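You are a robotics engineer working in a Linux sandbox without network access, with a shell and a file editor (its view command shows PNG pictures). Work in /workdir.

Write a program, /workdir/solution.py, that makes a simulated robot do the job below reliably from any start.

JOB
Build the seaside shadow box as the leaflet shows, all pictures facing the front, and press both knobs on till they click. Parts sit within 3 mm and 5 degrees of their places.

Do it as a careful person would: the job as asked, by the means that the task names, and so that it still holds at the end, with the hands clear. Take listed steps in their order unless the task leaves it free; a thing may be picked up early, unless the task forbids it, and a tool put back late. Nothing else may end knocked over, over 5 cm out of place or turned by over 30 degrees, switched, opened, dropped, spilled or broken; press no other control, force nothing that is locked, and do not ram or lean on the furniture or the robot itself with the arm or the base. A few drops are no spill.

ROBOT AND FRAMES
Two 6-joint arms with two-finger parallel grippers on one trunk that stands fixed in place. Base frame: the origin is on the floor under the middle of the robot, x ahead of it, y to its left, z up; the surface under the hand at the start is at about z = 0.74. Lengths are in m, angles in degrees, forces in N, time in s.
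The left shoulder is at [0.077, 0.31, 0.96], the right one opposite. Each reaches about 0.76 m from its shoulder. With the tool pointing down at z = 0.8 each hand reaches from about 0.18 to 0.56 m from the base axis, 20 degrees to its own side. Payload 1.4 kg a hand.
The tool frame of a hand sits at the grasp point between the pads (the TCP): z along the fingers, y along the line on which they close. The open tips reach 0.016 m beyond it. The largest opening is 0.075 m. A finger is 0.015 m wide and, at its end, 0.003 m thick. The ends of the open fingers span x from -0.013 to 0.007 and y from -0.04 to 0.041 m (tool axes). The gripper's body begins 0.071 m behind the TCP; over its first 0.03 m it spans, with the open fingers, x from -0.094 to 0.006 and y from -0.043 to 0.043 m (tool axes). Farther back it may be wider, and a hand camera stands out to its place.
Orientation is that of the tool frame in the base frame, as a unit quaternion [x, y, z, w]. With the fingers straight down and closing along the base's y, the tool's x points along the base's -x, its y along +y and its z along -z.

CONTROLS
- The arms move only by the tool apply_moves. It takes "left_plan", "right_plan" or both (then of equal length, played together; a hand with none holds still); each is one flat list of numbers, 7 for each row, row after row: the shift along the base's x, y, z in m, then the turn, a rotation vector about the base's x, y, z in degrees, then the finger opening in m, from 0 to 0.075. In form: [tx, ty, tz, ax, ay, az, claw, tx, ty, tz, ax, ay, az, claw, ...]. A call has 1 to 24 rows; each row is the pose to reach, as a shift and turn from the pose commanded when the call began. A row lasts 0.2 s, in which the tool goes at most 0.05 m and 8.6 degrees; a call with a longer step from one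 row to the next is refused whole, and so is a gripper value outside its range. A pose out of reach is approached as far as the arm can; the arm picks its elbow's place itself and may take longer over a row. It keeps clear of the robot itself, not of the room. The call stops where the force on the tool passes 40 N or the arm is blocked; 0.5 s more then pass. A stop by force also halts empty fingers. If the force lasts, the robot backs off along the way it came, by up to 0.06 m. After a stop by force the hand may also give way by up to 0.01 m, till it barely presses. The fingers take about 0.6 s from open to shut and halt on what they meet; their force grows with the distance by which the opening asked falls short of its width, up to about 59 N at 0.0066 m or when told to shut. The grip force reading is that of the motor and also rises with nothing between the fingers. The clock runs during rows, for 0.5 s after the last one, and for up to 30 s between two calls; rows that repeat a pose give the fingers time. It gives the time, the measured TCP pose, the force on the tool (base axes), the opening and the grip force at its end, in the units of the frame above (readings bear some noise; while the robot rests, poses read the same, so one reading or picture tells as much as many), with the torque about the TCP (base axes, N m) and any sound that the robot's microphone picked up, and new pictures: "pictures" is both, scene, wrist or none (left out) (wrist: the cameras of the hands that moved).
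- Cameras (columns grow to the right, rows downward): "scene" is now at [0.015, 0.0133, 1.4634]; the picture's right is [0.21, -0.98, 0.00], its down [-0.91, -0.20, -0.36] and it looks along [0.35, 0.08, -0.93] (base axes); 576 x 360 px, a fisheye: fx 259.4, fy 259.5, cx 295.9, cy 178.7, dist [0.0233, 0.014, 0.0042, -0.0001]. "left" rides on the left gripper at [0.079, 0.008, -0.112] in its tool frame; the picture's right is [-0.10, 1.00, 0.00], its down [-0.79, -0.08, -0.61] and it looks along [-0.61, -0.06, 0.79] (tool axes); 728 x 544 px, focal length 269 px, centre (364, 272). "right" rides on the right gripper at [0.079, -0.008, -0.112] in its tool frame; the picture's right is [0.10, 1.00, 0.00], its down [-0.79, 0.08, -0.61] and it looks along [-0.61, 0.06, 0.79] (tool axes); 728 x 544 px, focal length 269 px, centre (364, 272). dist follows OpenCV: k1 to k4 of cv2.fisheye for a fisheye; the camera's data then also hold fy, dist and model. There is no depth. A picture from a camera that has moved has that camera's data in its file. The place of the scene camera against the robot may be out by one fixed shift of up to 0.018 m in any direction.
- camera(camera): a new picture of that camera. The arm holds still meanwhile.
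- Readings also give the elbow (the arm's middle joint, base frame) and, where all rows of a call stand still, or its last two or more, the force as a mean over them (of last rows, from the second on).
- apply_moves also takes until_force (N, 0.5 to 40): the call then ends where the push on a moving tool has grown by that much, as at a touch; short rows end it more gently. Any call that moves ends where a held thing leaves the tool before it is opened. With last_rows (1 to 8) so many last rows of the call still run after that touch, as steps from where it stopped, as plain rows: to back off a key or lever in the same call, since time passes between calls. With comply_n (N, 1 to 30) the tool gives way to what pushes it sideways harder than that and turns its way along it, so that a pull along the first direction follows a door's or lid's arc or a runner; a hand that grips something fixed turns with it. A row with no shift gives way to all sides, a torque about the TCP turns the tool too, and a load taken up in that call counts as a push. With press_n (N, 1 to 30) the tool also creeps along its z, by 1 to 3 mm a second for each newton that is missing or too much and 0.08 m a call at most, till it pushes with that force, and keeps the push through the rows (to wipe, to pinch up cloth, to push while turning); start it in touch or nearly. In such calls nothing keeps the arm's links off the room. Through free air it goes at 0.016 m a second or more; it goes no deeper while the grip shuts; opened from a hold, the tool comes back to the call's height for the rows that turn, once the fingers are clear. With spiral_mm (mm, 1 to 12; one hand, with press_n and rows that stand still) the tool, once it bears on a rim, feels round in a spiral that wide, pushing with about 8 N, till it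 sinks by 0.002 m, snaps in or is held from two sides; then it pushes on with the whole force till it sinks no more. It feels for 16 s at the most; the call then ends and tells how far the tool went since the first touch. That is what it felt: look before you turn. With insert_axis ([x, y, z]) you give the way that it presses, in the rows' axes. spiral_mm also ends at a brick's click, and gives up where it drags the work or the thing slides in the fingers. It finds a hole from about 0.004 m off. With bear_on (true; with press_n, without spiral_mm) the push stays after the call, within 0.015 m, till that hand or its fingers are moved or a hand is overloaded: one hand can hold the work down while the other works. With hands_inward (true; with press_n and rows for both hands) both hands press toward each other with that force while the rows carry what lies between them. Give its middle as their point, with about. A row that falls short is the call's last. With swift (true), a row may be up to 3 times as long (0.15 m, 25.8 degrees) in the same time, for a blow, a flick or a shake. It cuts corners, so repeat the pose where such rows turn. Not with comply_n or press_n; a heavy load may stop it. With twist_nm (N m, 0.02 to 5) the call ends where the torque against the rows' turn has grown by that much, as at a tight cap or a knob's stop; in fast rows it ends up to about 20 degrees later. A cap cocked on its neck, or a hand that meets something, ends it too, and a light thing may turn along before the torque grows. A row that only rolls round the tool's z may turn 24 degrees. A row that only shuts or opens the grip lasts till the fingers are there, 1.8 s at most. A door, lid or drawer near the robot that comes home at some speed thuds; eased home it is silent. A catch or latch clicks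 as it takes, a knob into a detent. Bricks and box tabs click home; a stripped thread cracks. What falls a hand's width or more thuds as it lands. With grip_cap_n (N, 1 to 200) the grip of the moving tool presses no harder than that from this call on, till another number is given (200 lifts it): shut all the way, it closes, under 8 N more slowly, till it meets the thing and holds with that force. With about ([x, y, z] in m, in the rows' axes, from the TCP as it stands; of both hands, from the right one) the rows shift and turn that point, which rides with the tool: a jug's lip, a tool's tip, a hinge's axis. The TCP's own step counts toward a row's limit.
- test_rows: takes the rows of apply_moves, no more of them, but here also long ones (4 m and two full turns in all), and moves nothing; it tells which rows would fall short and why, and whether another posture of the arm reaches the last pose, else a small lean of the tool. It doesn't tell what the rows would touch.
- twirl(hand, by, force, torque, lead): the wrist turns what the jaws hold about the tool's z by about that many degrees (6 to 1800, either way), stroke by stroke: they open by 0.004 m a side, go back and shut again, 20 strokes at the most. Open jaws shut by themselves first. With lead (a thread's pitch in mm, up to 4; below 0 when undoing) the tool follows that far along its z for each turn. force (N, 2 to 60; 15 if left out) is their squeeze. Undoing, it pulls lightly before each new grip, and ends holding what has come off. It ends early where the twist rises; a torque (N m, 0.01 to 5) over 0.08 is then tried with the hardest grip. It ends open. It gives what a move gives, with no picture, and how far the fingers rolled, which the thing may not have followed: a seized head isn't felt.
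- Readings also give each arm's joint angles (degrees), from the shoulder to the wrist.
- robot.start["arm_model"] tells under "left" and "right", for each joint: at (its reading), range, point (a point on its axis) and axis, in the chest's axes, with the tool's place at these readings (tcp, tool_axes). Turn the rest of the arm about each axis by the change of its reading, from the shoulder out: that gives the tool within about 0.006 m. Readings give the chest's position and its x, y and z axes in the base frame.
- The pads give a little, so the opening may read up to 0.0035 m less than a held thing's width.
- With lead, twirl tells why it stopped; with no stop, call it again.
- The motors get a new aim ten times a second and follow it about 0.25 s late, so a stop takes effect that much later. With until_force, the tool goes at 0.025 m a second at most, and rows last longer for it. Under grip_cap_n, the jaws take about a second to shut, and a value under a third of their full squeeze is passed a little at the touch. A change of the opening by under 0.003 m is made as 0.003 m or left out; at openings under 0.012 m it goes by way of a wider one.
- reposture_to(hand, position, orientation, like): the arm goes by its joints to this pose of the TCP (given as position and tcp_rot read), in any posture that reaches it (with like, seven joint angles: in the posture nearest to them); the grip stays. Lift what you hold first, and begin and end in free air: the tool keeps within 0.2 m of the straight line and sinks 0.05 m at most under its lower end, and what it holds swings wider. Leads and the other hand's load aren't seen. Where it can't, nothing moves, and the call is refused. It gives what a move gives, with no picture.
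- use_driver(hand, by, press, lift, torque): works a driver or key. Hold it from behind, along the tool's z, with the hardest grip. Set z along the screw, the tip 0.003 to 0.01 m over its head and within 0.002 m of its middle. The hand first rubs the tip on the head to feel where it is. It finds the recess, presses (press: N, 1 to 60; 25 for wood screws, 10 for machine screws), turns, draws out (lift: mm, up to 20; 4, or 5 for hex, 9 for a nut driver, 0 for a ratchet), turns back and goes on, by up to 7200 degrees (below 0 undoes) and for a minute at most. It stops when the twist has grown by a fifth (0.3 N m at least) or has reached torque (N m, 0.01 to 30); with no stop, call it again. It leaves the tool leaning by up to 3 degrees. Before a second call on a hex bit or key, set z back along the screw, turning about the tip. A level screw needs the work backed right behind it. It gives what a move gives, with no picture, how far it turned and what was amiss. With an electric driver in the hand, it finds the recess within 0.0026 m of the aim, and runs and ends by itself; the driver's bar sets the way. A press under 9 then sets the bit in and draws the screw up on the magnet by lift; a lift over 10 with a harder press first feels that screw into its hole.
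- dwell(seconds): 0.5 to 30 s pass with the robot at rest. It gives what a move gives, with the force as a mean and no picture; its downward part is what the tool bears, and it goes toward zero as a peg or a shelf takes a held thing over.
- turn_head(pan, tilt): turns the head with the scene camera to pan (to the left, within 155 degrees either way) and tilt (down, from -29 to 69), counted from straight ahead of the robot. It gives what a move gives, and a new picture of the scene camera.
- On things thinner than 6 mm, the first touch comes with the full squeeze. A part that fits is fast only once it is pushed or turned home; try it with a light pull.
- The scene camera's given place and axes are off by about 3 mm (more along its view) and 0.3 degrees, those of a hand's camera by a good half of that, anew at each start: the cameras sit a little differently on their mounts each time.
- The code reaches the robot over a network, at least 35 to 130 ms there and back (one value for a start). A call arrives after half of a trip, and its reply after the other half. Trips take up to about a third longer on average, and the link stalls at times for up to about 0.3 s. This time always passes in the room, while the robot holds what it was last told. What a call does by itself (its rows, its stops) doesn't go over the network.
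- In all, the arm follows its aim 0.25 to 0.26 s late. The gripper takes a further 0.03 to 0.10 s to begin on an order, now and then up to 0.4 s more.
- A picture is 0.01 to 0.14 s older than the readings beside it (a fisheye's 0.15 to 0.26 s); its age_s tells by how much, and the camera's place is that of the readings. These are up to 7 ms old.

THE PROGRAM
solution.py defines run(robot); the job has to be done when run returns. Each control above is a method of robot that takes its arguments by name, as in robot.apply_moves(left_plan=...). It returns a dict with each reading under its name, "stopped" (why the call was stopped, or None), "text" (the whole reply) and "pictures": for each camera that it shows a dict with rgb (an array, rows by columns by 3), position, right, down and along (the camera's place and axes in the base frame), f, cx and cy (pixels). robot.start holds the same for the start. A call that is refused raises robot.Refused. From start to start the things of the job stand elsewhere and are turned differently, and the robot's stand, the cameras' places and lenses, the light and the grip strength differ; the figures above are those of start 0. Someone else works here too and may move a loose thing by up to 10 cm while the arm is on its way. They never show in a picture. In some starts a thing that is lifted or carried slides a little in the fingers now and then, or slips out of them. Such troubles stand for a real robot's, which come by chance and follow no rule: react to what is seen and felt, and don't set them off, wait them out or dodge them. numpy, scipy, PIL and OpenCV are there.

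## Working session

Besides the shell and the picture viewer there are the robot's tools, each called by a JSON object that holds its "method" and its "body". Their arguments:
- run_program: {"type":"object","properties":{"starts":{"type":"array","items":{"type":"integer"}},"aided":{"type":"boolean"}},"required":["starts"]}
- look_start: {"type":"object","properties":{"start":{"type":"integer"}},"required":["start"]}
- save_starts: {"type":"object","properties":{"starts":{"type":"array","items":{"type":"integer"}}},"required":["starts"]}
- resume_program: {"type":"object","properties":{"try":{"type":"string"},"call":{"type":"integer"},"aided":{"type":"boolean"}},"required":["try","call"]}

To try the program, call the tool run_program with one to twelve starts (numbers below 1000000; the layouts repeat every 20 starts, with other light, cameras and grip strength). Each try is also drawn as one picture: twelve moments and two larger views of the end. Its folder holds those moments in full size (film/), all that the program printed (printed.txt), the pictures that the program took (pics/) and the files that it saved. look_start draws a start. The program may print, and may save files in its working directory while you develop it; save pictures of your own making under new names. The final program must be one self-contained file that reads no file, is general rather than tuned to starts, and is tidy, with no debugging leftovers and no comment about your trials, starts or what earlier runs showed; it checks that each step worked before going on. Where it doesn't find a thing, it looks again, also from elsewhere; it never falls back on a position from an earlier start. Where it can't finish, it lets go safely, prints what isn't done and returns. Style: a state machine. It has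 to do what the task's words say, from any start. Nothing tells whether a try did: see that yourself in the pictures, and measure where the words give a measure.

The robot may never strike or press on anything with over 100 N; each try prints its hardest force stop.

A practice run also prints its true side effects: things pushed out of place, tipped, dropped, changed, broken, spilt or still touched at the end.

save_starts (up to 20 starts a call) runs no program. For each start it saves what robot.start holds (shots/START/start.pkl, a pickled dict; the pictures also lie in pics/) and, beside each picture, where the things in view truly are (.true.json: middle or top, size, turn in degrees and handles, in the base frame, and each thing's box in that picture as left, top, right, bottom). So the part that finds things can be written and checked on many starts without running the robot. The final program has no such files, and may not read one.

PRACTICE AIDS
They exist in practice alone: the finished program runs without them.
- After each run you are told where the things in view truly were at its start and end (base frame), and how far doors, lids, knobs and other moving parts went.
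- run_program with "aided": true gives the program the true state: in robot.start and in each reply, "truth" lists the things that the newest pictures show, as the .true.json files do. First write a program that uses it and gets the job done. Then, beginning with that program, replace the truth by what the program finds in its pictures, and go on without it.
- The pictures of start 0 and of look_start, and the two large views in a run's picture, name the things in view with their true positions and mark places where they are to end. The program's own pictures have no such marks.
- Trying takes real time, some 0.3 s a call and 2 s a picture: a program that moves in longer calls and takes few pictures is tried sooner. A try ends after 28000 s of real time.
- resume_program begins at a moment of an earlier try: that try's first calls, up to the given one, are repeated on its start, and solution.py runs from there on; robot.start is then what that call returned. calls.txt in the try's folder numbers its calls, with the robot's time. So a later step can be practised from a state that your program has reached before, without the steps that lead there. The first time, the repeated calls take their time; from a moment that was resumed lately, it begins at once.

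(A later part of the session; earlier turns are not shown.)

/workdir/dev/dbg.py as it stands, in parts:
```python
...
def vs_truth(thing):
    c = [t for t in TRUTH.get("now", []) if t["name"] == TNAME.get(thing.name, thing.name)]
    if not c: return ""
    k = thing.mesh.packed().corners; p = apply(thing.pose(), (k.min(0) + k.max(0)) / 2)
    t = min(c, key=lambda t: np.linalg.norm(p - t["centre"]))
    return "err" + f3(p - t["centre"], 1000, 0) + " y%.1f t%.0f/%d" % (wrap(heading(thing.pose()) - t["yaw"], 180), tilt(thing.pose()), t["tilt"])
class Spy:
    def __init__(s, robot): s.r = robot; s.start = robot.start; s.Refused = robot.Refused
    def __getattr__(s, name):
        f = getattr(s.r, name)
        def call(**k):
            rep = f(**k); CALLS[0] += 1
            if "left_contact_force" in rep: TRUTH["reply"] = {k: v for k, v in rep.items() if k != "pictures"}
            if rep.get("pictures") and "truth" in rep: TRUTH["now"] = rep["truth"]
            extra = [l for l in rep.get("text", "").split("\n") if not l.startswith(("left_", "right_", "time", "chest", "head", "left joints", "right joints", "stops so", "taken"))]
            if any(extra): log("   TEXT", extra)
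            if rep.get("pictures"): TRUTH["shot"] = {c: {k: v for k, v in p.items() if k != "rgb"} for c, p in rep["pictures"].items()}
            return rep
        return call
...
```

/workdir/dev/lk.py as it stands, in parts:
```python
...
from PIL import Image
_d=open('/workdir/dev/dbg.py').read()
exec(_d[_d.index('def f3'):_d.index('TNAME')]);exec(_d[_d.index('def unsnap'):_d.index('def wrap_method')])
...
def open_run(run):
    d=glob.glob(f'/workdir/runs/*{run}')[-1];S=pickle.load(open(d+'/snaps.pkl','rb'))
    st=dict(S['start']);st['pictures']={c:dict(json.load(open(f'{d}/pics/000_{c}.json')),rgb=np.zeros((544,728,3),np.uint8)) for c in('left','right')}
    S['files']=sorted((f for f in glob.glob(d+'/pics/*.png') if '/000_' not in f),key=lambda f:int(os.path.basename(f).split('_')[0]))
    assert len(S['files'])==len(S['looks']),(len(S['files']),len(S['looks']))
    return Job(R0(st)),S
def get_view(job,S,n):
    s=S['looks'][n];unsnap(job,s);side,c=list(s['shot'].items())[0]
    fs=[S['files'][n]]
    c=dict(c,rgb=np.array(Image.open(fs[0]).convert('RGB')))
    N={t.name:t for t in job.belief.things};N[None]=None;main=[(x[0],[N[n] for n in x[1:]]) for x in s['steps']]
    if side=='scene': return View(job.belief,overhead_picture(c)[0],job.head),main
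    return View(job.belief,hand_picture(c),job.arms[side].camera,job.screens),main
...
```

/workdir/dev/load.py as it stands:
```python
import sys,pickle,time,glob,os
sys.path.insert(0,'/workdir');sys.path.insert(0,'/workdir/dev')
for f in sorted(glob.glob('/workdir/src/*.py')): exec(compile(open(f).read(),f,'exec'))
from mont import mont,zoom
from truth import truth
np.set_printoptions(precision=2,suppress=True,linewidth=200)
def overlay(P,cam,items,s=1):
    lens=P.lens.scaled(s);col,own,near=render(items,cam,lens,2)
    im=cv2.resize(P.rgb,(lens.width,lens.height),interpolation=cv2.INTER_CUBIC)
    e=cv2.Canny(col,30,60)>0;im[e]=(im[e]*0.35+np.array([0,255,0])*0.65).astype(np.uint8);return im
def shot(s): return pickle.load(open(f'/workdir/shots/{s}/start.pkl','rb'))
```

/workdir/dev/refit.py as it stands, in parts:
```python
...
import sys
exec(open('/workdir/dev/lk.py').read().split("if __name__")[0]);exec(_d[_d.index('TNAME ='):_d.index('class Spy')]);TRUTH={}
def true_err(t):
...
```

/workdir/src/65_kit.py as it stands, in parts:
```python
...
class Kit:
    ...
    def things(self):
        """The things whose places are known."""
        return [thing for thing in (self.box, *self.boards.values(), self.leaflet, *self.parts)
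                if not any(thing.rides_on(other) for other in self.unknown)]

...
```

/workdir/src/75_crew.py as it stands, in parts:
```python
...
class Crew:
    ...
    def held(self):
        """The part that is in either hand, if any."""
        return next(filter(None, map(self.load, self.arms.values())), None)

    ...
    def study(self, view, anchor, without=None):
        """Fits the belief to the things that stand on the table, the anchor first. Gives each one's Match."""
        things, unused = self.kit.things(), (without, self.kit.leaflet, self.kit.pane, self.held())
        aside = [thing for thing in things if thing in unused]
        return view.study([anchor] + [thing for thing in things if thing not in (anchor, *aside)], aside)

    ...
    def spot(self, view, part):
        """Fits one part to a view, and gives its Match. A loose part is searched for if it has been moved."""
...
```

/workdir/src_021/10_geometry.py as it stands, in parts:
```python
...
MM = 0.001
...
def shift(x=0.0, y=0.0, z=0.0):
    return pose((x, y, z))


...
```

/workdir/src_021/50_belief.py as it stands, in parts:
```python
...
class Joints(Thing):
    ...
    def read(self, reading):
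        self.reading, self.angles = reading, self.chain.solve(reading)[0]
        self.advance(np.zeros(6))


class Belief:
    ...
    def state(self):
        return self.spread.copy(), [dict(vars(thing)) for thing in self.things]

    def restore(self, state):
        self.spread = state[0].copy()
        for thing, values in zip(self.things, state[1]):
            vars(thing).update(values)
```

```bash
cd /workdir && cat > dev/ms.py <<'EOF'
"""multi-start experiment on held-part spots"""
import sys
__name__='x'
exec(open('/workdir/dev/lk.py').read())
_d=open('/workdir/dev/dbg.py').read()
TRUTH={}
exec(_d[_d.index('TNAME'):_d.index('class Spy')])
for run in sys.argv[1].split(','):
    job,S=open_run(run)
    for n,s in enumerate(S['looks']):
        if list(s['shot'])[0]=='scene': continue
        if not any(x[0]=='spot' and x[1] in sys.argv[2].split(',') for x in s['steps']): continue
        v,main=get_view(job,S,n);TRUTH['now']=s['truth']
        part=[a[0] for f,a in main if f=='spot'][0]
        if part is not job.held() or v.camera is job.arms[part.side].camera: continue
        for f,a in main:
            if f!='spot': getattr(job,f)(v,*a)
        st=job.belief.state();m=job.spot(v,part)
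        print(run,n,part.name,'%.2f'%m.share,vs_truth(part),'| box',vs_truth(job.kit.box))
        if m.share<0.72:
            others=[t for t in job.kit.things() if t is not part]
            for dz in (-4,0,4,8,12):
                job.belief.restore(st);part.local=shift(z=dz*MM)@part.local
                m=v.study([part],others,0)[part];print('      ',dz,'%.2f'%m.share,vs_truth(part))
EOF
python3 dev/ms.py 024_start17,022_start4,022_start10,021_start6 pane 2>&1 | head -150
```

```text
024_start17 115 pane 0.42 err(4 -5 13) y0.6 t1/1 | box err(4 -4 0) y0.4 t0/0
       -4 0.41 err(4 -5 9) y0.6 t1/1
       0 0.57 err(3 -4 2) y0.7 t1/1
       4 0.65 err(4 -5 1) y0.5 t1/1
       8 0.78 err(4 -5 -0) y0.2 t2/1
       12 0.40 err(4 -4 -5) y0.5 t1/1
024_start17 116 pane 0.38 err(4 -6 12) y0.3 t0/0 | box err(4 -4 0) y0.4 t0/0
       -4 0.20 err(3 -7 16) y0.3 t0/0
       0 0.38 err(4 -6 12) y0.3 t0/0
       4 0.31 err(4 -5 8) y0.3 t0/0
       8 0.41 err(4 -4 4) y0.2 t0/0
       12 0.47 err(5 -4 0) y0.1 t0/0
024_start17 118 pane 0.39 err(3 -4 12) y0.5 t0/0 | box err(4 -4 0) y0.5 t0/0
       -4 0.34 err(2 -5 16) y0.5 t0/0
       0 0.39 err(3 -4 12) y0.5 t0/0
       4 0.55 err(2 -1 6) y1.1 t2/0
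       8 0.69 err(3 -2 4) y0.7 t1/0
       12 0.73 err(4 -1 1) y0.4 t0/0
024_start17 120 pane 0.32 err(4 -4 13) y0.5 t0/0 | box err(4 -4 0) y0.5 t0/0
       -4 0.36 err(3 -5 17) y0.5 t0/0
       0 0.32 err(4 -4 13) y0.5 t0/0
       4 0.58 err(3 -2 7) y1.6 t5/0
       8 0.65 err(4 -2 4) y0.8 t2/0
       12 0.74 err(5 -1 1) y0.3 t0/0
024_start17 122 pane 0.36 err(4 -4 12) y0.6 t0/0 | box err(4 -4 0) y0.5 t0/0
       -4 0.36 err(3 -5 16) y0.6 t0/0
       0 0.31 err(4 -4 12) y0.6 t0/0
       4 0.54 err(3 -2 7) y1.6 t5/0
       8 0.65 err(4 -2 4) y0.9 t2/0
       12 0.76 err(5 -1 1) y0.3 t0/0
024_start17 124 pane 0.62 err(1 -2 11) y2.7 t10/0 | box err(4 -4 0) y0.5 t0/0
       -4 0.36 err(2 -5 16) y0.5 t0/0
       0 0.31 err(3 -4 12) y0.5 t0/0
       4 0.57 err(2 -2 7) y1.8 t6/0
       8 0.67 err(3 -2 4) y0.9 t2/0
       12 0.73 err(4 -1 1) y0.5 t0/0
024_start17 126 pane 0.30 err(3 -3 11) y2.4 t2/7 | box err(4 -4 0) y0.5 t0/0
       -4 0.27 err(2 -4 15) y2.4 t2/7
       0 0.30 err(3 -3 11) y2.4 t2/7
       4 0.41 err(3 -4 7) y2.7 t2/7
       8 0.30 err(5 -2 3) y2.4 t2/7
       12 0.29 err(6 -2 -1) y2.4 t2/7
024_start17 128 pane 0.36 err(2 -1 11) y2.1 t2/7 | box err(4 -3 0) y0.1 t0/0
       -4 0.22 err(1 -2 14) y2.1 t2/7
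       0 0.36 err(2 -1 11) y2.1 t2/7
       4 0.37 err(3 -1 7) y2.1 t2/7
       8 0.23 err(4 -1 3) y2.1 t2/7
       12 0.39 err(4 -0 -1) y2.1 t2/7
024_start17 131 pane 0.13 err(3 2 10) y2.2 t2/8 | box err(9 9 0) y2.0 t0/0
       -4 0.18 err(2 2 14) y2.2 t2/8
       0 0.11 err(3 2 10) y2.2 t2/8
       4 0.27 err(4 2 6) y2.2 t2/8
       8 0.21 err(5 2 2) y2.2 t2/8
       12 0.32 err(6 3 -2) y2.2 t2/8
024_start17 134 pane 0.17 err(4 9 11) y4.2 t1/8 | box err(6 17 -1) y5.0 t0/1
       -4 0.20 err(3 9 15) y4.2 t1/8
       0 0.16 err(4 9 11) y4.2 t1/8
       4 0.20 err(5 9 7) y4.2 t1/8
       8 0.23 err(6 10 3) y4.2 t1/8
       12 0.26 err(7 10 -1) y4.2 t1/8
024_start17 137 pane 0.17 err(1 15 9) y7.4 t0/9 | box err(1 26 -2) y8.0 t0/1
       -4 0.11 err(0 15 13) y7.4 t0/9
       0 0.17 err(1 15 9) y7.4 t0/9
       4 0.13 err(2 16 5) y7.4 t0/9
       8 0.21 err(3 16 1) y7.4 t0/9
       12 0.28 err(4 16 -2) y7.4 t0/9
024_start17 140 pane 0.20 err(-5 21 8) y8.8 t0/9 | box err(-1 28 0) y8.4 t0/0
       -4 0.16 err(-6 20 12) y8.8 t0/9
       0 0.17 err(-5 21 8) y8.8 t0/9
       4 0.29 err(-4 21 4) y8.8 t0/9
       8 0.43 err(-2 21 1) y8.4 t2/9
       12 0.43 err(-1 21 -5) y8.5 t2/9
024_start17 158 pane 0.52 err(2 -4 6) y2.1 t2/8 | box err(9 -7 -11) y-0.5 t0/6
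       -4 0.35 err(-0 -6 20) y1.9 t2/8
       0 0.36 err(0 -5 16) y1.9 t2/8
       4 0.54 err(2 -3 6) y2.1 t2/8
       8 0.52 err(2 -3 6) y2.0 t2/8
       12 0.52 err(2 -3 5) y2.1 t2/8
024_start17 159 pane 0.35 err(0 -2 5) y2.2 t0/9 | box err(9 -7 -11) y-0.5 t0/6
       -4 0.53 err(-0 -3 8) y2.0 t0/9
       0 0.35 err(0 -2 5) y2.2 t0/9
       4 0.67 err(2 -2 -1) y1.5 t2/9
       8 0.61 err(3 -2 -4) y1.5 t2/9
       12 0.37 err(2 0 -7) y2.2 t0/9
024_start17 161 pane 0.40 err(-1 -2 5) y1.9 t5/10 | box err(9 -7 -11) y-0.5 t0/6
       -4 0.51 err(-1 -3 9) y2.0 t5/10
       0 0.40 err(-1 -2 5) y1.9 t5/10
       4 0.58 err(1 -2 -1) y1.5 t3/10
       8 0.63 err(1 -2 -3) y1.8 t2/10
       12 0.52 err(1 -2 -5) y2.6 t1/10
024_start17 163 pane 0.45 err(0 -2 4) y1.6 t2/9 | box err(9 -7 -11) y-0.5 t0/6
       -4 0.53 err(-0 -2 8) y1.8 t2/9
       0 0.45 err(0 -2 4) y1.6 t2/9
       4 0.50 err(1 -2 0) y1.5 t2/9
       8 0.69 err(2 -2 -4) y1.0 t4/9
       12 0.31 err(2 0 -7) y1.8 t1/9
024_start17 165 pane 0.61 err(2 -3 2) y0.9 t4/8 | box err(9 -8 -10) y-0.5 t0/6
       -4 0.34 err(-0 -5 8) y1.3 t2/8
       0 0.61 err(2 -3 2) y0.9 t4/8
       4 0.75 err(2 -3 -0) y1.1 t3/8
       8 0.63 err(2 -4 -3) y1.0 t3/8
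       12 0.43 err(2 -2 -7) y1.5 t3/8
024_start17 167 pane 0.56 err(3 -3 1) y0.9 t1/6 | box err(10 -8 -10) y-0.5 t0/6
       -4 0.55 err(2 -3 5) y1.3 t1/6
       0 0.56 err(3 -3 1) y0.9 t1/6
       4 0.50 err(3 -3 -2) y1.0 t1/6
       8 0.52 err(3 -2 -5) y1.2 t1/6
       12 0.38 err(3 -1 -10) y1.2 t0/6
024_start17 169 pane 0.60 err(3 -3 1) y0.2 t1/5 | box err(10 -8 -10) y-0.5 t0/6
       -4 0.45 err(3 -4 5) y0.4 t1/5
       0 0.60 err(3 -3 1) y0.2 t1/5
       4 0.52 err(4 -3 -2) y0.0 t1/5
       8 0.37 err(3 -2 -6) y0.2 t1/5
       12 0.37 err(4 -2 -10) y0.2 t1/5
024_start17 171 pane 0.82 err(4 -4 0) y0.1 t2/4 | box err(10 -8 -10) y-0.5 t0/6
024_start17 173 pane 0.78 err(5 -4 0) y0.3 t3/4 | box err(10 -8 -10) y-0.5 t0/6
024_start17 175 pane 0.81 err(5 -4 0) y0.3 t1/2 | box err(10 -8 -10) y-0.5 t0/6
024_start17 177 pane 0.93 err(5 -3 -0) y-0.0 t2/1 | box err(10 -8 -10) y-0.5 t0/6
024_start17 179 pane 0.97 err(6 -4 -0) y-0.5 t2/1 | box err(11 -9 -10) y-0.5 t0/6
024_start17 181 pane 0.78 err(7 -4 -0) y-0.9 t2/4 | box err(11 -9 -10) y-0.5 t0/6
024_start17 183 pane 0.81 err(7 -4 0) y-1.3 t1/3 | box err(11 -9 -10) y-0.5 t0/6
024_start17 185 pane 0.97 err(6 -3 -1) y-0.4 t1/2 | box err(11 -9 -10) y-0.5 t0/5
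024_start17 188 pane 0.84 err(7 -4 -1) y-0.5 t1/2 | box err(11 -9 -10) y-0.5 t0/5
024_start17 189 pane 0.96 err(6 -4 -0) y-0.6 t0/1 | box err(11 -9 -10) y-0.5 t0/5
024_start17 191 pane 0.96 err(6 -4 -2) y-0.8 t1/1 | box err(11 -9 -10) y-0.5 t0/5
024_start17 193 pane 0.79 err(6 -3 -1) y-0.9 t0/1 | box err(11 -9 -10) y-0.5 t0/5
024_start17 195 pane 0.99 err(7 -4 -2) y-0.4 t1/2 | box err(11 -10 -10) y-0.5 t0/5
024_start17 197 pane 0.94 err(6 -3 -1) y-1.0 t0/2 | box err(11 -10 -10) y-0.5 t0/5
024_start17 199 pane 0.97 err(7 -3 -0) y-0.5 t1/2 | box err(11 -10 -10) y-0.5 t0/5
024_start17 201 pane 0.90 err(6 -3 -1) y-0.6 t1/2 | box err(11 -10 -10) y-0.5 t0/5
024_start17 203 pane 0.85 err(6 -3 -1) y-0.5 t3/3 | box err(11 -10 -10) y-0.5 t0/5
024_start17 205 pane 0.90 err(7 -3 -1) y-0.8 t0/1 | box err(11 -10 -10) y-0.5 t0/5
024_start17 207 pane 0.95 err(7 -4 -1) y-0.7 t0/1 | box err(11 -10 -10) y-0.5 t0/5
024_start17 209 pane 0.83 err(6 -4 -1) y-0.8 t1/1 | box err(11 -10 -10) y-0.5 t0/5
024_start17 211 pane 0.96 err(7 -4 -1) y-0.8 t0/1 | box err(11 -10 -10) y-1.5 t0/5
022_start4 131 pane 0.78 err(3 1 -0) y-0.1 t1/1 | box err(3 1 1) y-0.1 t0/0
022_start4 132 pane 0.56 err(3 1 -0) y-0.2 t0/1 | box err(3 1 0) y-0.1 t0/0
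       -4 0.49 err(3 1 3) y-0.2 t0/1
       0 0.56 err(3 1 -0) y-0.2 t0/1
       4 0.30 err(4 3 -4) y-0.3 t0/1
       8 0.12 err(4 4 -7) y-0.3 t0/1
       12 0.17 err(5 5 -11) y-0.3 t0/1
022_start4 134 pane 0.71 err(3 2 1) y0.2 t1/1 | box err(3 1 0) y0.0 t0/0
       -4 0.65 err(2 1 3) y-0.0 t1/1
       0 0.71 err(3 2 1) y0.2 t1/1
       4 0.15 err(3 3 -4) y0.1 t0/1
       8 0.12 err(3 4 -8) y0.1 t0/1
       12 0.19 err(3 5 -12) y0.1 t0/1
022_start10 118 pane 0.76 err(5 -2 -1) y-0.1 t1/1 | box err(5 -2 0) y0.1 t0/0
022_start10 119 pane 0.86 err(5 -3 -1) y0.3 t0/0 | box err(5 -2 0) y0.1 t0/0
```

```bash
cd /workdir && grep -h "STATE insert" runs/02[0-4]_start*/log.txt | awk '{s=$0; sub(/.*in hand /,"",s); gsub(/[()]/," ",s); split(s,a," "); if (a[1]*a[1]>4 || a[3]*a[3]>6 || a[4]*a[4]>9 || a[5]*a[5]>6|| a[6]*a[6]>9) print $0}' | cut -c1-120; grep -h "STATE insert" runs/02[0-4]_start*/log.txt | wc -l
```

```text
 163  311 STATE insert wave in hand (0.8 -0.0 4.0)(0.7 -0.7 0.0) eyes 2
 307  541 STATE insert big wheel in hand (-0.2 0.0 2.5)(-0.0 0.4 0.0) eyes 1
 337  591 STATE insert left side panel in hand (2.6 -0.0 4.9)(-0.2 1.0 -0.0) eyes 2
 276  471 STATE insert big wheel in hand (-0.0 -0.0 0.6)(0.3 -3.3 0.0) eyes 2
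 430  720 STATE insert sky in hand (-1.0 0.0 -2.9)(0.6 0.1 -0.0) eyes 2
 581 1114 STATE insert back knob in hand (-1.7 0.0 2.9)(0.3 0.1 0.3) eyes 1
 262  490 STATE insert pier in hand (-2.1 0.0 1.0)(-0.4 0.4 0.1) eyes 2
 496  924 STATE insert pane in hand (2.7 -0.0 1.3)(0.3 0.3 0.0) eyes 2
 129  223 STATE insert boat in hand (-2.6 0.0 0.3)(-0.7 -0.7 -0.1) eyes 2
 506 1071 STATE insert front knob in hand (2.3 0.0 -0.8)(0.0 2.9 0.0) eyes 1
 539 1162 STATE insert back knob in hand (-2.6 0.0 4.5)(-0.1 1.5 -0.1) eyes 1
  56  109 STATE insert surf in hand (-3.1 0.0 0.6)(0.9 -0.6 0.0) eyes 2
 547 1258 STATE insert front knob in hand (-2.5 0.0 4.6)(0.9 0.7 -0.3) eyes 1
 516 1465 STATE insert front knob in hand (-1.5 0.0 2.5)(-0.2 1.4 0.2) eyes 1
 287  780 STATE insert left side panel in hand (0.7 -0.0 6.1)(0.0 -1.6 0.0) eyes 2
 538 1491 STATE insert pane in hand (-1.4 -0.0 -3.9)(-0.7 -0.2 0.1) eyes 2
 164  496 STATE insert wave in hand (2.7 0.1 1.3)(-1.4 1.0 0.0) eyes 2
 256  777 STATE insert big wheel in hand (0.7 0.0 2.6)(0.0 0.8 0.2) eyes 2
 341 1000 STATE insert right side panel in hand (3.2 -0.0 3.0)(0.1 -1.9 -0.0) eyes 2
 385 1149 STATE insert sky in hand (1.7 -0.1 4.0)(-0.1 -1.8 0.0) eyes 2
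 428 1267 STATE insert pane in hand (0.9 -0.0 4.3)(-0.9 -1.8 -0.0) eyes 2
 467 1384 STATE insert top frame in hand (-0.1 -0.0 4.1)(0.1 -0.5 0.0) eyes 1
  99  301 STATE insert beach huts in hand (-2.5 0.1 -0.9)(0.7 0.2 0.1) eyes 2
 441 1328 STATE insert pane in hand (-2.9 0.0 -7.9)(0.3 -1.0 -0.0) eyes 2
 610 2047 STATE insert pane in hand (-1.8 -1.1 4.3)(-9.4 -4.8 -0.1) eyes 2
 736 2565 STATE insert pane in hand (0.2 -1.8 11.5)(0.7 -3.4 0.6) eyes 2
 502 1720 STATE insert sky in hand (0.8 -0.2 -0.1)(-4.0 -0.1 0.0) eyes 1
 118  341 STATE insert beach huts in hand (-2.9 -0.0 -0.7)(-0.1 0.4 0.1) eyes 2
 514 1386 STATE insert pane in hand (2.1 -0.0 -1.5)(0.1 0.4 0.0) eyes 2
178
```

```bash
cd /workdir && sed -n '/^ 29[0-9] .*STATE/,/^ 40[0-9] /p' runs/024_start9/log.txt | cut -c1-200 | head -130; grep STATE runs/024_start9/log.txt | sed -n '25,60p'
```

```text
 291  793 STATE carry big wheel 
 293  805   reach left (0.412 -0.039 0.910) (1.8 -1.5 1.0)(0.1 0.0 -0.1) q (40 54 43 82 91 85) off (-0.5 -0.0 0.3 1.1 -1.7 0.0) w3.1
 294  806   look#76L box  500:0.82:0.89 d2.9 (3.5 0.6 0.5)(-0.0 -0.8 -0.1) err(5 -2 0) y-0.1 t0/0 
 294  808   reach right (0.257 -0.091 0.865) NO WAY
 294  810   reach right (0.253 -0.017 0.948) NO WAY
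 295  821   reach right (0.524 -0.160 0.967) (-0.4 -1.1 1.4)(-0.3 -0.4 0.4) q (3 23 93 39 31 -103) off (-0.3 -0.1 0.4 2.5 0.7 1.8) w33.8
 296  823   look#77R box  500:0.97:0.81 d2.4 (-2.6 3.0 -1.0)(0.4 0.2 -0.4) err(5 -2 0) y-0.2 t0/0 BAD:wave 164:0.27
 296  823     spot big wheel 234:0.72 d3.6 (-0.1 0.0 0.9)(-0.0 -0.1 -0.0) err(5 -2 -0) y0.1 t1/1 => (-0.9 -1.1 79.4)(0.1 0.7 0.2)
 296  823 STATE insert big wheel in hand (0.1 -0.0 -0.8)(0.1 -0.3 0.0) eyes 2
 296  823   settle 0 (-0.8 -1.1 -2.8)(0.1 0.7 -0.2) -> (-0.8 -1.1 -2.8)(0.1 0.7 -0.2)
 297  827   glide (-1.1 -0.3 -1.1)(-0.5 0.1 -0.3) w3.1 F(-0.9 -0.8 0.8) T(0.03 0.02 0.01)
 297  827   settle 0 (-1.2 -0.9 -2.1)(-0.5 0.1 -0.3) -> (-1.2 -0.9 -2.1)(-0.5 0.1 -0.3)
 298  828   look#78R box  500:0.95:0.86 d0.3 (0.0 -0.0 0.1)(-0.0 -0.0 -0.0) err(5 -2 0) y-0.2 t0/0 
 298  828     spot big wheel 175:0.65 d1.0 (0.1 -0.1 -0.3)(-0.2 -0.0 -0.0) err(5 -2 -0) y0.2 t1/1 => (-1.1 -1.0 15.4)(-0.7 0.1 0.3)
 299  830   look#79L box  500:0.82:0.86 d1.7 (-0.0 0.3 -0.0)(0.0 -0.2 0.1) err(5 -2 0) y-0.2 t0/0 
 299  830     spot big wheel 172:0.94 d0.7 (0.0 0.1 -0.0)(0.1 -0.0 0.0) err(6 -2 -1) y0.2 t1/1 => (-1.4 -0.2 14.9)(-0.5 0.1 0.4)
 303  835   settle 4 (-1.4 -0.1 -2.3)(-0.5 0.1 -0.4) -> (-0.4 0.2 -0.9)(-0.7 -0.3 0.4)
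 304  837    down (0.0 -0.1 6.7)(-1.2 -0.5 -0.1) F(-3.0 1.6 0.8) T(0.02 0.01 0.02)
 305  844    push (2, 0.6) (0.4 -1.6 0.1)(-0.6 -0.2 0.2) F(-1.5 1.4 1.5) T(-0.05 -0.01 -0.01)
 306  846    down (0.8 -0.4 0.0)(-0.5 -0.5 -0.1) F(1.8 -1.9 4.3) T(0.10 0.00 0.00)
 307  848    push (3, 0.0) (0.5 -0.7 -0.6)(-0.2 -0.2 -0.2) F(3.1 -2.8 6.1) T(0.04 0.02 -0.03)
 308  851    relax (0.1 -0.6 0.6)(-0.1 -0.4 0.0) F(-1.4 -0.4 -0.4) T(0.02 0.01 0.05)
 308  851   lowered (0, 0) h0.6
 309  852   look#80R box  500:0.96:0.88 d1.0 (-0.0 -0.1 0.0)(-0.0 -0.0 0.0) err(5 -2 0) y-0.1 t0/0 
 309  852     spot big wheel 128:0.78 d1.2 (-0.4 0.0 -0.3)(-0.2 0.1 0.0) err(5 -1 -0) y-0.1 t0/0 => (-0.2 -0.5 0.3)(-0.3 -0.3 0.0)
 310  854   look#81L box  500:0.74:0.83 d2.1 (0.3 -0.0 0.3)(-0.1 -0.1 0.0) err(5 -2 0) y-0.1 t0/0 
 310  854     spot big wheel 151:0.93 d0.8 (0.1 0.1 -0.0)(0.1 -0.1 0.0) err(5 -2 -1) y-0.0 t0/0 => (-0.1 0.3 -0.1)(-0.2 -0.5 0.1)
 310  854 STATE release big wheel 
 310  854   settle 0 (0.0 0.0 0.0)(-0.2 -0.5 -0.1) -> (0.0 0.0 0.0)(-0.2 -0.5 -0.1)
 311  856   jaws 28.1 (0.2 1.3 2.2)(-0.2 -0.0 0.0) F(-0.1 0.1 -0.1) T(-0.01 0.05 0.03)
 312  859   glide (-1.3 0.7 0.1)(0.3 -0.0 0.0) w28.1 F(-3.7 2.6 -0.3) T(-0.02 -0.02 -0.02)
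 312  859 STATE inspect big wheel 
 313  860   look#82R box  500:0.95:0.87 d1.1 (-0.1 -0.2 0.0)(-0.0 -0.0 0.0) err(5 -1 0) y-0.1 t0/0 
 313  860     spot big wheel 173:0.85 d1.5 (-0.1 0.0 0.3)(-0.1 0.0 0.1) err(6 -1 -0) y-0.0 t0/0 => (-0.1 0.0 0.3)(-0.1 0.0 0.1)
 314  862   look#83L box  500:0.84:0.90 d1.7 (-0.4 0.1 -0.4)(-0.1 -0.1 -0.0) err(5 -2 0) y-0.1 t0/0 
 314  862     spot big wheel 212:0.99 d1.2 (0.0 0.2 -0.1)(0.2 -0.1 0.1) err(6 -2 -0) y0.1 t0/0 => (-0.0 0.2 0.3)(0.1 -0.1 0.2)
 314  862 STATE straighten left side panel 
 314  862 STATE pick lighthouse x0 lean0 yaw180
 314  862   reach left (0.370 -0.064 0.872) NO WAY
 316  869   reach right (0.186 -0.480 0.990) (0.9 0.2 -1.1)(0.2 -0.2 -0.2) q (-58 -4 105 76 90 -5) off (-0.2 -0.1 0.4 2.5 0.6 1.9) w33.8
 319  880   reach left (0.370 -0.064 0.872) (1.1 0.2 0.4)(-0.4 -0.6 -0.5) q (56 55 49 77 92 -79) off (-0.5 0.0 0.3 1.1 -1.4 0.1) w12.0
 320  881   look#84L box  500:0.81:0.83 d2.9 (-2.0 -1.5 1.6)(-0.0 0.1 0.0) err(5 -2 0) y-0.2 t0/0 
 320  881   settle 0 (0.8 0.1 2.0)(-0.3 -0.5 -0.6) -> (0.8 0.1 2.0)(-0.3 -0.5 -0.6)
 321  884   glide (0.4 -13.8 -27.3)(-4.5 -0.8 0.4) w12.0 F(1.4 -2.3 12.1) T(-0.08 0.06 -0.01)
 322  885   look#85L box  500:0.77:0.78 d1.3 (1.4 0.2 -1.3)(0.0 -0.2 0.0) err(5 -2 0) y-0.2 t0/0 BAD:lighthouse 157:0.15
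 328  895   settle 6 (3.3 -13.9 -30.4)(-4.4 -0.9 0.3) -> (2.6 -16.8 -28.2)(-4.7 -1.3 0.0)
 329  897   jaws 0.0 (0.3 3.3 -1.8)(-0.8 0.1 0.4) F(0.5 -1.0 14.8) T(-0.01 0.01 -0.02)
 330  899   jaws 12.7 (0.5 0.3 -1.5)(0.0 -0.1 -0.0) F(0.8 -0.9 15.2) T(0.05 0.02 -0.01)
 331  900   look#86L box  500:0.78:0.75 d1.0 (1.6 -3.3 -1.3)(-0.6 -0.2 -0.1) err(5 -2 0) y-0.1 t0/0 BAD:lighthouse 203:0.11
 331  900 TROUBLE the fingers closed to 0.0 mm on the lighthouse
 331  900 STATE recover left side panel 
 332  903   jaws 12.7 (-1.6 1.1 -0.1)(-0.1 0.0 0.1) F(0.5 -1.4 15.8) T(0.06 0.03 0.02)
 333  905   glide (-1.1 14.3 13.0)(3.8 0.9 0.1) w13.0 F(-1.9 3.1 0.0) T(-0.01 -0.04 0.00)
 334  906   jaws 33.8 (0.6 -0.2 0.1)(-0.0 0.2 0.2) F(0.7 -0.9 0.1) T(0.03 -0.03 0.01)
 334  906 STATE survey left side panel 
 336  917   reach left (0.186 0.480 0.990) (11.4 9.0 9.7)(2.5 -4.1 0.0) q (-56 -2 107 78 89 -1) off (-0.5 0.0 0.3 0.9 -1.4 0.0) w13.0
 337  919 STATE straighten left side panel 
 337  919 STATE pick lighthouse x0 lean0 yaw180
 339  928   reach left (0.370 -0.063 0.872) (-3.4 12.8 17.6)(4.3 0.4 -0.2) q (56 57 49 80 90 -79) off (-0.4 0.0 0.3 0.9 -1.4 -0.0) w13.0
 340  929   look#88L box  500:0.81:0.80 d4.2 (0.2 -0.5 1.7)(-0.0 0.0 -0.3) err(6 -1 0) y-0.3 t0/0 
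 344  933   settle 4 (-1.8 14.3 19.2)(4.3 0.6 -0.6) -> (0.3 4.0 5.3)(0.7 0.1 0.1)
 345  936   glide (3.1 1.5 -5.7)(0.5 -0.8 -0.1) w13.0 F(-1.0 0.2 2.6) T(-0.05 -0.07 -0.03)
 346  937   look#89L box  500:0.81:0.77 d1.8 (-0.7 0.2 -0.8)(0.1 -0.1 0.3) err(6 -1 0) y-0.3 t0/0 BAD:lighthouse 163:0.20
 352  945   settle 6 (4.1 3.8 -7.6)(0.8 -0.8 0.0) -> (1.0 0.7 1.7)(0.2 0.3 -0.4)
 353  947   jaws 0.0 (-0.8 2.3 -0.3)(-0.7 0.1 0.0) F(2.4 -3.4 -0.1) T(0.04 0.02 -0.03)
 354  949   jaws 13.0 (-0.1 -0.4 -0.1)(0.0 -0.1 0.0) F(1.6 -2.6 -0.0) T(0.00 0.01 0.02)
 355  951   look#90L box  500:0.81:0.73 d1.5 (0.5 1.9 1.8)(0.4 0.1 -0.1) err(6 -1 0) y-0.2 t0/0 BAD:lighthouse 246:0.14
 355  951 TROUBLE the fingers closed to 0.0 mm on the lighthouse
 355  951 STATE recover left side panel 
 356  953   jaws 13.0 (-1.4 1.1 -0.2)(-0.0 0.1 0.0) F(1.7 -2.6 -0.4) T(0.01 0.03 -0.02)
 357  957   glide (-0.8 -4.1 -1.4)(-1.1 0.3 0.2) w13.0 F(-0.5 1.8 -1.7) T(-0.01 0.01 -0.01)
 358  958   jaws 33.8 (0.9 -0.2 -0.1)(0.1 -0.1 -0.0) F(0.2 -0.8 -0.1) T(0.01 0.00 -0.02)
 358  958 STATE survey left side panel 
 360  967   reach left (0.186 0.480 0.990) (-2.7 -2.4 1.4)(-0.7 0.7 0.2) q (-56 -3 105 76 92 -2) off (-0.4 0.1 0.3 0.9 -1.5 0.1) w13.0
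 361  970 STATE review left side panel 
 364  981   reach left (0.365 -0.013 0.867) (-0.5 -0.6 6.0)(0.3 0.2 0.1) q (56 33 91 48 98 -89) off (-0.4 0.1 0.3 0.9 -1.5 0.1) w13.0
 365  982   look#92L box  500:0.77:0.80 d5.0 (0.9 1.4 0.9)(0.2 0.1 0.0) err(6 -2 0) y-0.4 t0/0 BAD:cutout board 298:0.26,lighthouse 343:0.18
 365  982     lean surf (0.0 0.1 -0.0)(0.1 -0.0 -0.1) err(6 -1 -1) y-0.4 t0/0
 365  982     lean beach huts (-0.0 -0.0 -0.0)(-0.0 -0.0 0.0) err(6 -1 -0) y-0.3 t0/0
 365  983     lean boat (-0.0 0.0 -0.0)(0.2 -0.0 -0.0) err(6 -1 -0) y-0.4 t0/0
 365  983     lean wave (0.1 -0.1 0.0)(-0.1 0.0 -0.1) err(6 -1 -0) y-0.5 t0/0
 365  983     lean pier (-0.1 0.0 0.0)(0.2 0.0 0.0) err(6 -1 -1) y-0.4 t0/0
 365  983     lean lighthouse (0.0 0.0 0.0)(0.0 0.0 0.0) err(-2 6 -3) y-0.4 t0/15
 365  983     lean big wheel (-0.1 0.0 0.0)(-0.0 -0.0 0.1) err(6 -2 -1) y-0.3 t0/0
 365  983 STATE pick left side panel x0 lean-15 yaw180
 367  992   reach left (0.530 0.277 0.869) (-0.8 -0.4 2.4)(-0.0 -0.1 -0.4) q (3 45 66 66 76 -86) off (-0.4 0.1 0.3 1.0 -1.5 0.1) w28.1
 368  993   look#93L cutout board  500:0.90:0.88 d4.1 (-1.7 -1.4 -0.6)(-0.1 0.7 -0.0) err(7 1 -1) y-0.5 t0/0 
 368  993   settle 0 (0.2 -1.3 1.0)(0.0 0.8 -0.4) -> (0.2 -1.3 1.0)(0.0 0.8 -0.4)
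 369  995   glide (-0.6 0.5 2.0)(0.3 -0.0 0.0) w28.1 F(-1.5 -0.2 0.7) T(-0.03 0.01 0.05)
 370  996   look#94L cutout board  500:0.86:0.76 d1.6 (0.5 -0.2 -0.2)(-0.1 0.2 -0.2) err(7 0 -1) y-0.5 t0/0 
 371  997   settle 1 (1.8 0.5 -0.2)(0.3 0.2 -0.3) -> (-1.0 -0.5 -1.0)(-0.0 1.0 0.2)
 372  999   jaws 3.1 (-0.4 -0.2 0.2)(0.1 -0.3 0.1) F(-0.8 -0.1 -0.0) T(0.05 -0.04 0.09)
 373 1003   glide (-0.6 -0.3 2.5)(-0.1 -0.1 -0.1) w3.1 F(-0.5 0.6 -0.9) T(0.06 -0.02 0.02)
 373 1003 STATE carry left side panel 
 375 1013   reach left (0.445 0.047 0.967) (-1.1 0.4 -1.1)(-0.1 0.0 0.1) q (35 37 57 69 89 -11) off (-0.4 0.0 0.3 0.9 -1.8 0.1) w3.1
 376 1014   look#95L box  500:0.86:0.91 d3.2 (1.4 1.6 0.6)(0.1 -0.2 0.2) err(6 -2 0) y-0.3 t0/0 BAD:lighthouse 311:0.15
 378 1028   reach right (0.379 -0.093 0.919) (-1.6 -1.4 -1.4)(-0.3 0.2 0.2) q (23 14 105 42 73 45) off (-0.3 -0.1 0.4 2.5 0.6 2.0) w33.8
 379 1029   look#96R box  500:0.89:0.90 d3.4 (-0.5 -2.2 -0.2)(-0.4 -0.1 0.2) err(6 -2 0) y-0.3 t0/0 BAD:lighthouse 204:0.35
 379 1029     spot left side panel 500:0.92 d9.2 (0.6 0.0 1.0)(0.2 -0.3 0.1) err(6 -2 -0) y0.4 t1/0 => (0.0 0.3 131.5)(0.4 -0.2 -0.2)
 379 1029 STATE insert left side panel in hand (1.1 -0.0 -0.3)(-0.2 1.0 -0.0) eyes 2
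 379 1029   settle 0 (0.0 -0.2 -5.5)(-0.4 0.2 0.2) -> (0.0 -0.2 -5.5)(-0.4 0.2 0.2)
 380 1033   glide (-0.3 0.2 -2.1)(-0.3 0.1 0.1) w3.1 F(2.7 -2.6 -0.2) T(0.05 0.02 -0.03)
 381 1035   settle 1 (-0.5 -0.2 -3.1)(-0.3 0.1 0.1) -> (1.0 0.8 -0.2)(0.1 -0.4 -0.0)
 382 1036   look#97R box  500:0.90:0.90 d0.3 (0.0 0.0 0.0)(0.0 -0.0 0.0) err(6 -2 0) y-0.3 t0/0 BAD:lighthouse 209:0.34
 382 1036     spot left side panel 500:0.94 d1.2 (-0.5 -0.4 -0.2)(0.1 0.0 0.0) err(6 -2 -1) y-0.3 t0/0 => (-1.4 -1.2 96.0)(0.0 0.4 0.0)
 383 1037   look#98L box  500:0.87:0.91 d0.9 (0.1 -0.9 -0.4)(-0.1 -0.1 0.1) err(6 -2 0) y-0.3 t0/0 BAD:lighthouse 364:0.20
 383 1037     spot left side panel 485:0.82 d0.7 (0.1 -0.2 0.0)(-0.2 0.0 0.1) err(5 -2 -1) y-0.2 t0/0 => (-1.8 -1.4 95.8)(-0.2 0.3 0.1)
 384 1040   settle 1 (1.8 1.5 -0.8)(0.2 -0.3 -0.1) -> (0.3 0.3 -1.4)(-0.1 -0.1 0.0)
 385 1042    down (0.9 0.4 86.5)(-0.1 0.7 -0.1) F(-2.1 1.7 -0.4) T(-0.01 0.01 0.01)
 386 1051    push (2, 0.6) (-1.1 -0.1 73.8)(-0.3 1.0 -0.1) F(-1.4 0.8 -0.7) T(-0.01 -0.10 0.01)
 387 1053    down (-0.4 0.6 59.5)(-0.2 0.8 -0.1) F(-0.1 0.9 1.1) T(0.02 0.02 -0.03)
 388 1055    down (-0.1 -0.0 47.7)(-0.2 0.6 0.3) F(0.0 -0.9 0.6) T(0.08 0.05 -0.03)
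 389 1056    down (-0.2 -0.8 36.0)(-0.2 0.2 0.0) F(2.8 -0.7 0.4) T(0.04 0.04 -0.01)
 390 1058    down (0.3 0.3 22.1)(-0.0 -0.2 0.2) F(-0.1 -0.1 0.1) T(0.05 0.02 -0.02)
 391 1060    down (-0.9 -0.9 5.9)(-0.4 1.0 0.2) F(-3.3 3.3 0.2) T(-0.13 -0.10 0.01)
 392 1063    down (-0.7 -1.1 4.3)(-0.2 0.8 0.1) F(-0.2 -0.2 0.4) T(-0.04 -0.06 0.11)
 393 1065    down (-0.6 -0.9 0.6)(-0.0 0.5 0.0) F(0.0 -0.6 2.0) T(-0.08 0.01 0.04)
 394 1066    down (-0.7 -0.4 -0.3)(-0.1 0.7 0.1) F(-4.5 3.3 3.9) T(-0.19 -0.14 0.02)
 395 1070    push (3, 0.0) (-0.7 -0.8 -0.8)(-0.0 0.2 0.0) F(2.1 -1.2 6.4) T(-0.10 -0.11 0.03)
 396 1072    relax (0.0 -0.9 0.4)(-0.1 0.1 0.1) F(-0.2 -0.3 -0.2) T(-0.04 0.00 -0.01)
 396 1072   lowered (0, 0) h0.4
 397 1074   look#99R box  500:0.89:0.88 d1.6 (-0.3 -0.2 0.0)(0.0 0.0 0.2) err(6 -1 0) y-0.1 t0/0 BAD:lighthouse 195:0.35
 397 1074     spot left side panel 500:0.99 d1.7 (-0.2 1.0 -0.1)(0.4 -0.0 -0.0) err(6 -3 -1) y-0.2 t0/0 => (0.2 -0.2 0.3)(0.3 0.0 -0.1)
 398 1076   look#100L box  500:0.84:0.83 d1.5 (0.6 -0.4 0.4)(-0.0 0.0 -0.1) err(6 -1 0) y-0.1 t0/0 BAD:cutout board 287:0.36,lighthouse 500:0.10
 398 1076     spot left side panel 109:0.77 d0.8 (0.0 0.0 -0.1)(-0.0 -0.0 -0.0) err(6 -2 -1) y-0.1 t0/0 => (-0.2 0.1 -0.5)(0.1 0.1 -0.0)
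 398 1076 STATE release left side panel 
 399 1079   jaws 28.1 (-0.6 -0.2 -0.2)(-0.1 -0.0 0.1) F(1.4 -1.0 0.6) T(0.03 0.02 -0.02)
 400 1081   glide (0.3 -0.2 2.0)(0.0 -0.0 -0.0) w28.1 F(-0.1 0.1 -1.1) T(0.04 -0.04 0.00)
 206  570 STATE inspect wave 
 208  572 STATE pick pier x-12 lean0 yaw-0
 222  595 STATE carry pier 
 226  612 STATE insert pier in hand (1.7 0.0 1.1)(-0.1 -0.4 -0.0) eyes 2
 241  661 STATE release pier 
 243  668 STATE inspect pier 
 245  671 STATE pick lighthouse x0 lean0 yaw180
 252  690 STATE carry lighthouse 
 260  722 STATE insert lighthouse in hand (-0.2 -0.0 2.3)(-0.1 0.1 -0.0) eyes 2
 276  760 STATE release lighthouse 
 278  765 STATE inspect lighthouse 
 280  768 STATE pick big wheel x0 lean0 yaw-0
 291  793 STATE carry big wheel 
 296  823 STATE insert big wheel in hand (0.1 -0.0 -0.8)(0.1 -0.3 0.0) eyes 2
 310  854 STATE release big wheel 
 312  859 STATE inspect big wheel 
 314  862 STATE straighten left side panel 
 314  862 STATE pick lighthouse x0 lean0 yaw180
 331  900 STATE recover left side panel 
 334  906 STATE survey left side panel 
 337  919 STATE straighten left side panel 
 337  919 STATE pick lighthouse x0 lean0 yaw180
 355  951 STATE recover left side panel 
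 358  958 STATE survey left side panel 
 361  970 STATE review left side panel 
 365  983 STATE pick left side panel x0 lean-15 yaw180
 373 1003 STATE carry left side panel 
 379 1029 STATE insert left side panel in hand (1.1 -0.0 -0.3)(-0.2 1.0 -0.0) eyes 2
 398 1076 STATE release left side panel 
 400 1081 STATE inspect left side panel 
 402 1083 STATE pick right side panel x0 lean-15 yaw-0
 412 1103 STATE carry right side panel 
 419 1142 STATE insert right side panel in hand (0.4 -0.0 -0.3)(-0.3 -0.5 -0.1) eyes 2
 440 1193 STATE release right side panel 
 442 1198 STATE inspect right side panel 
 444 1201 STATE pick sky x0 lean-15 yaw-0
```

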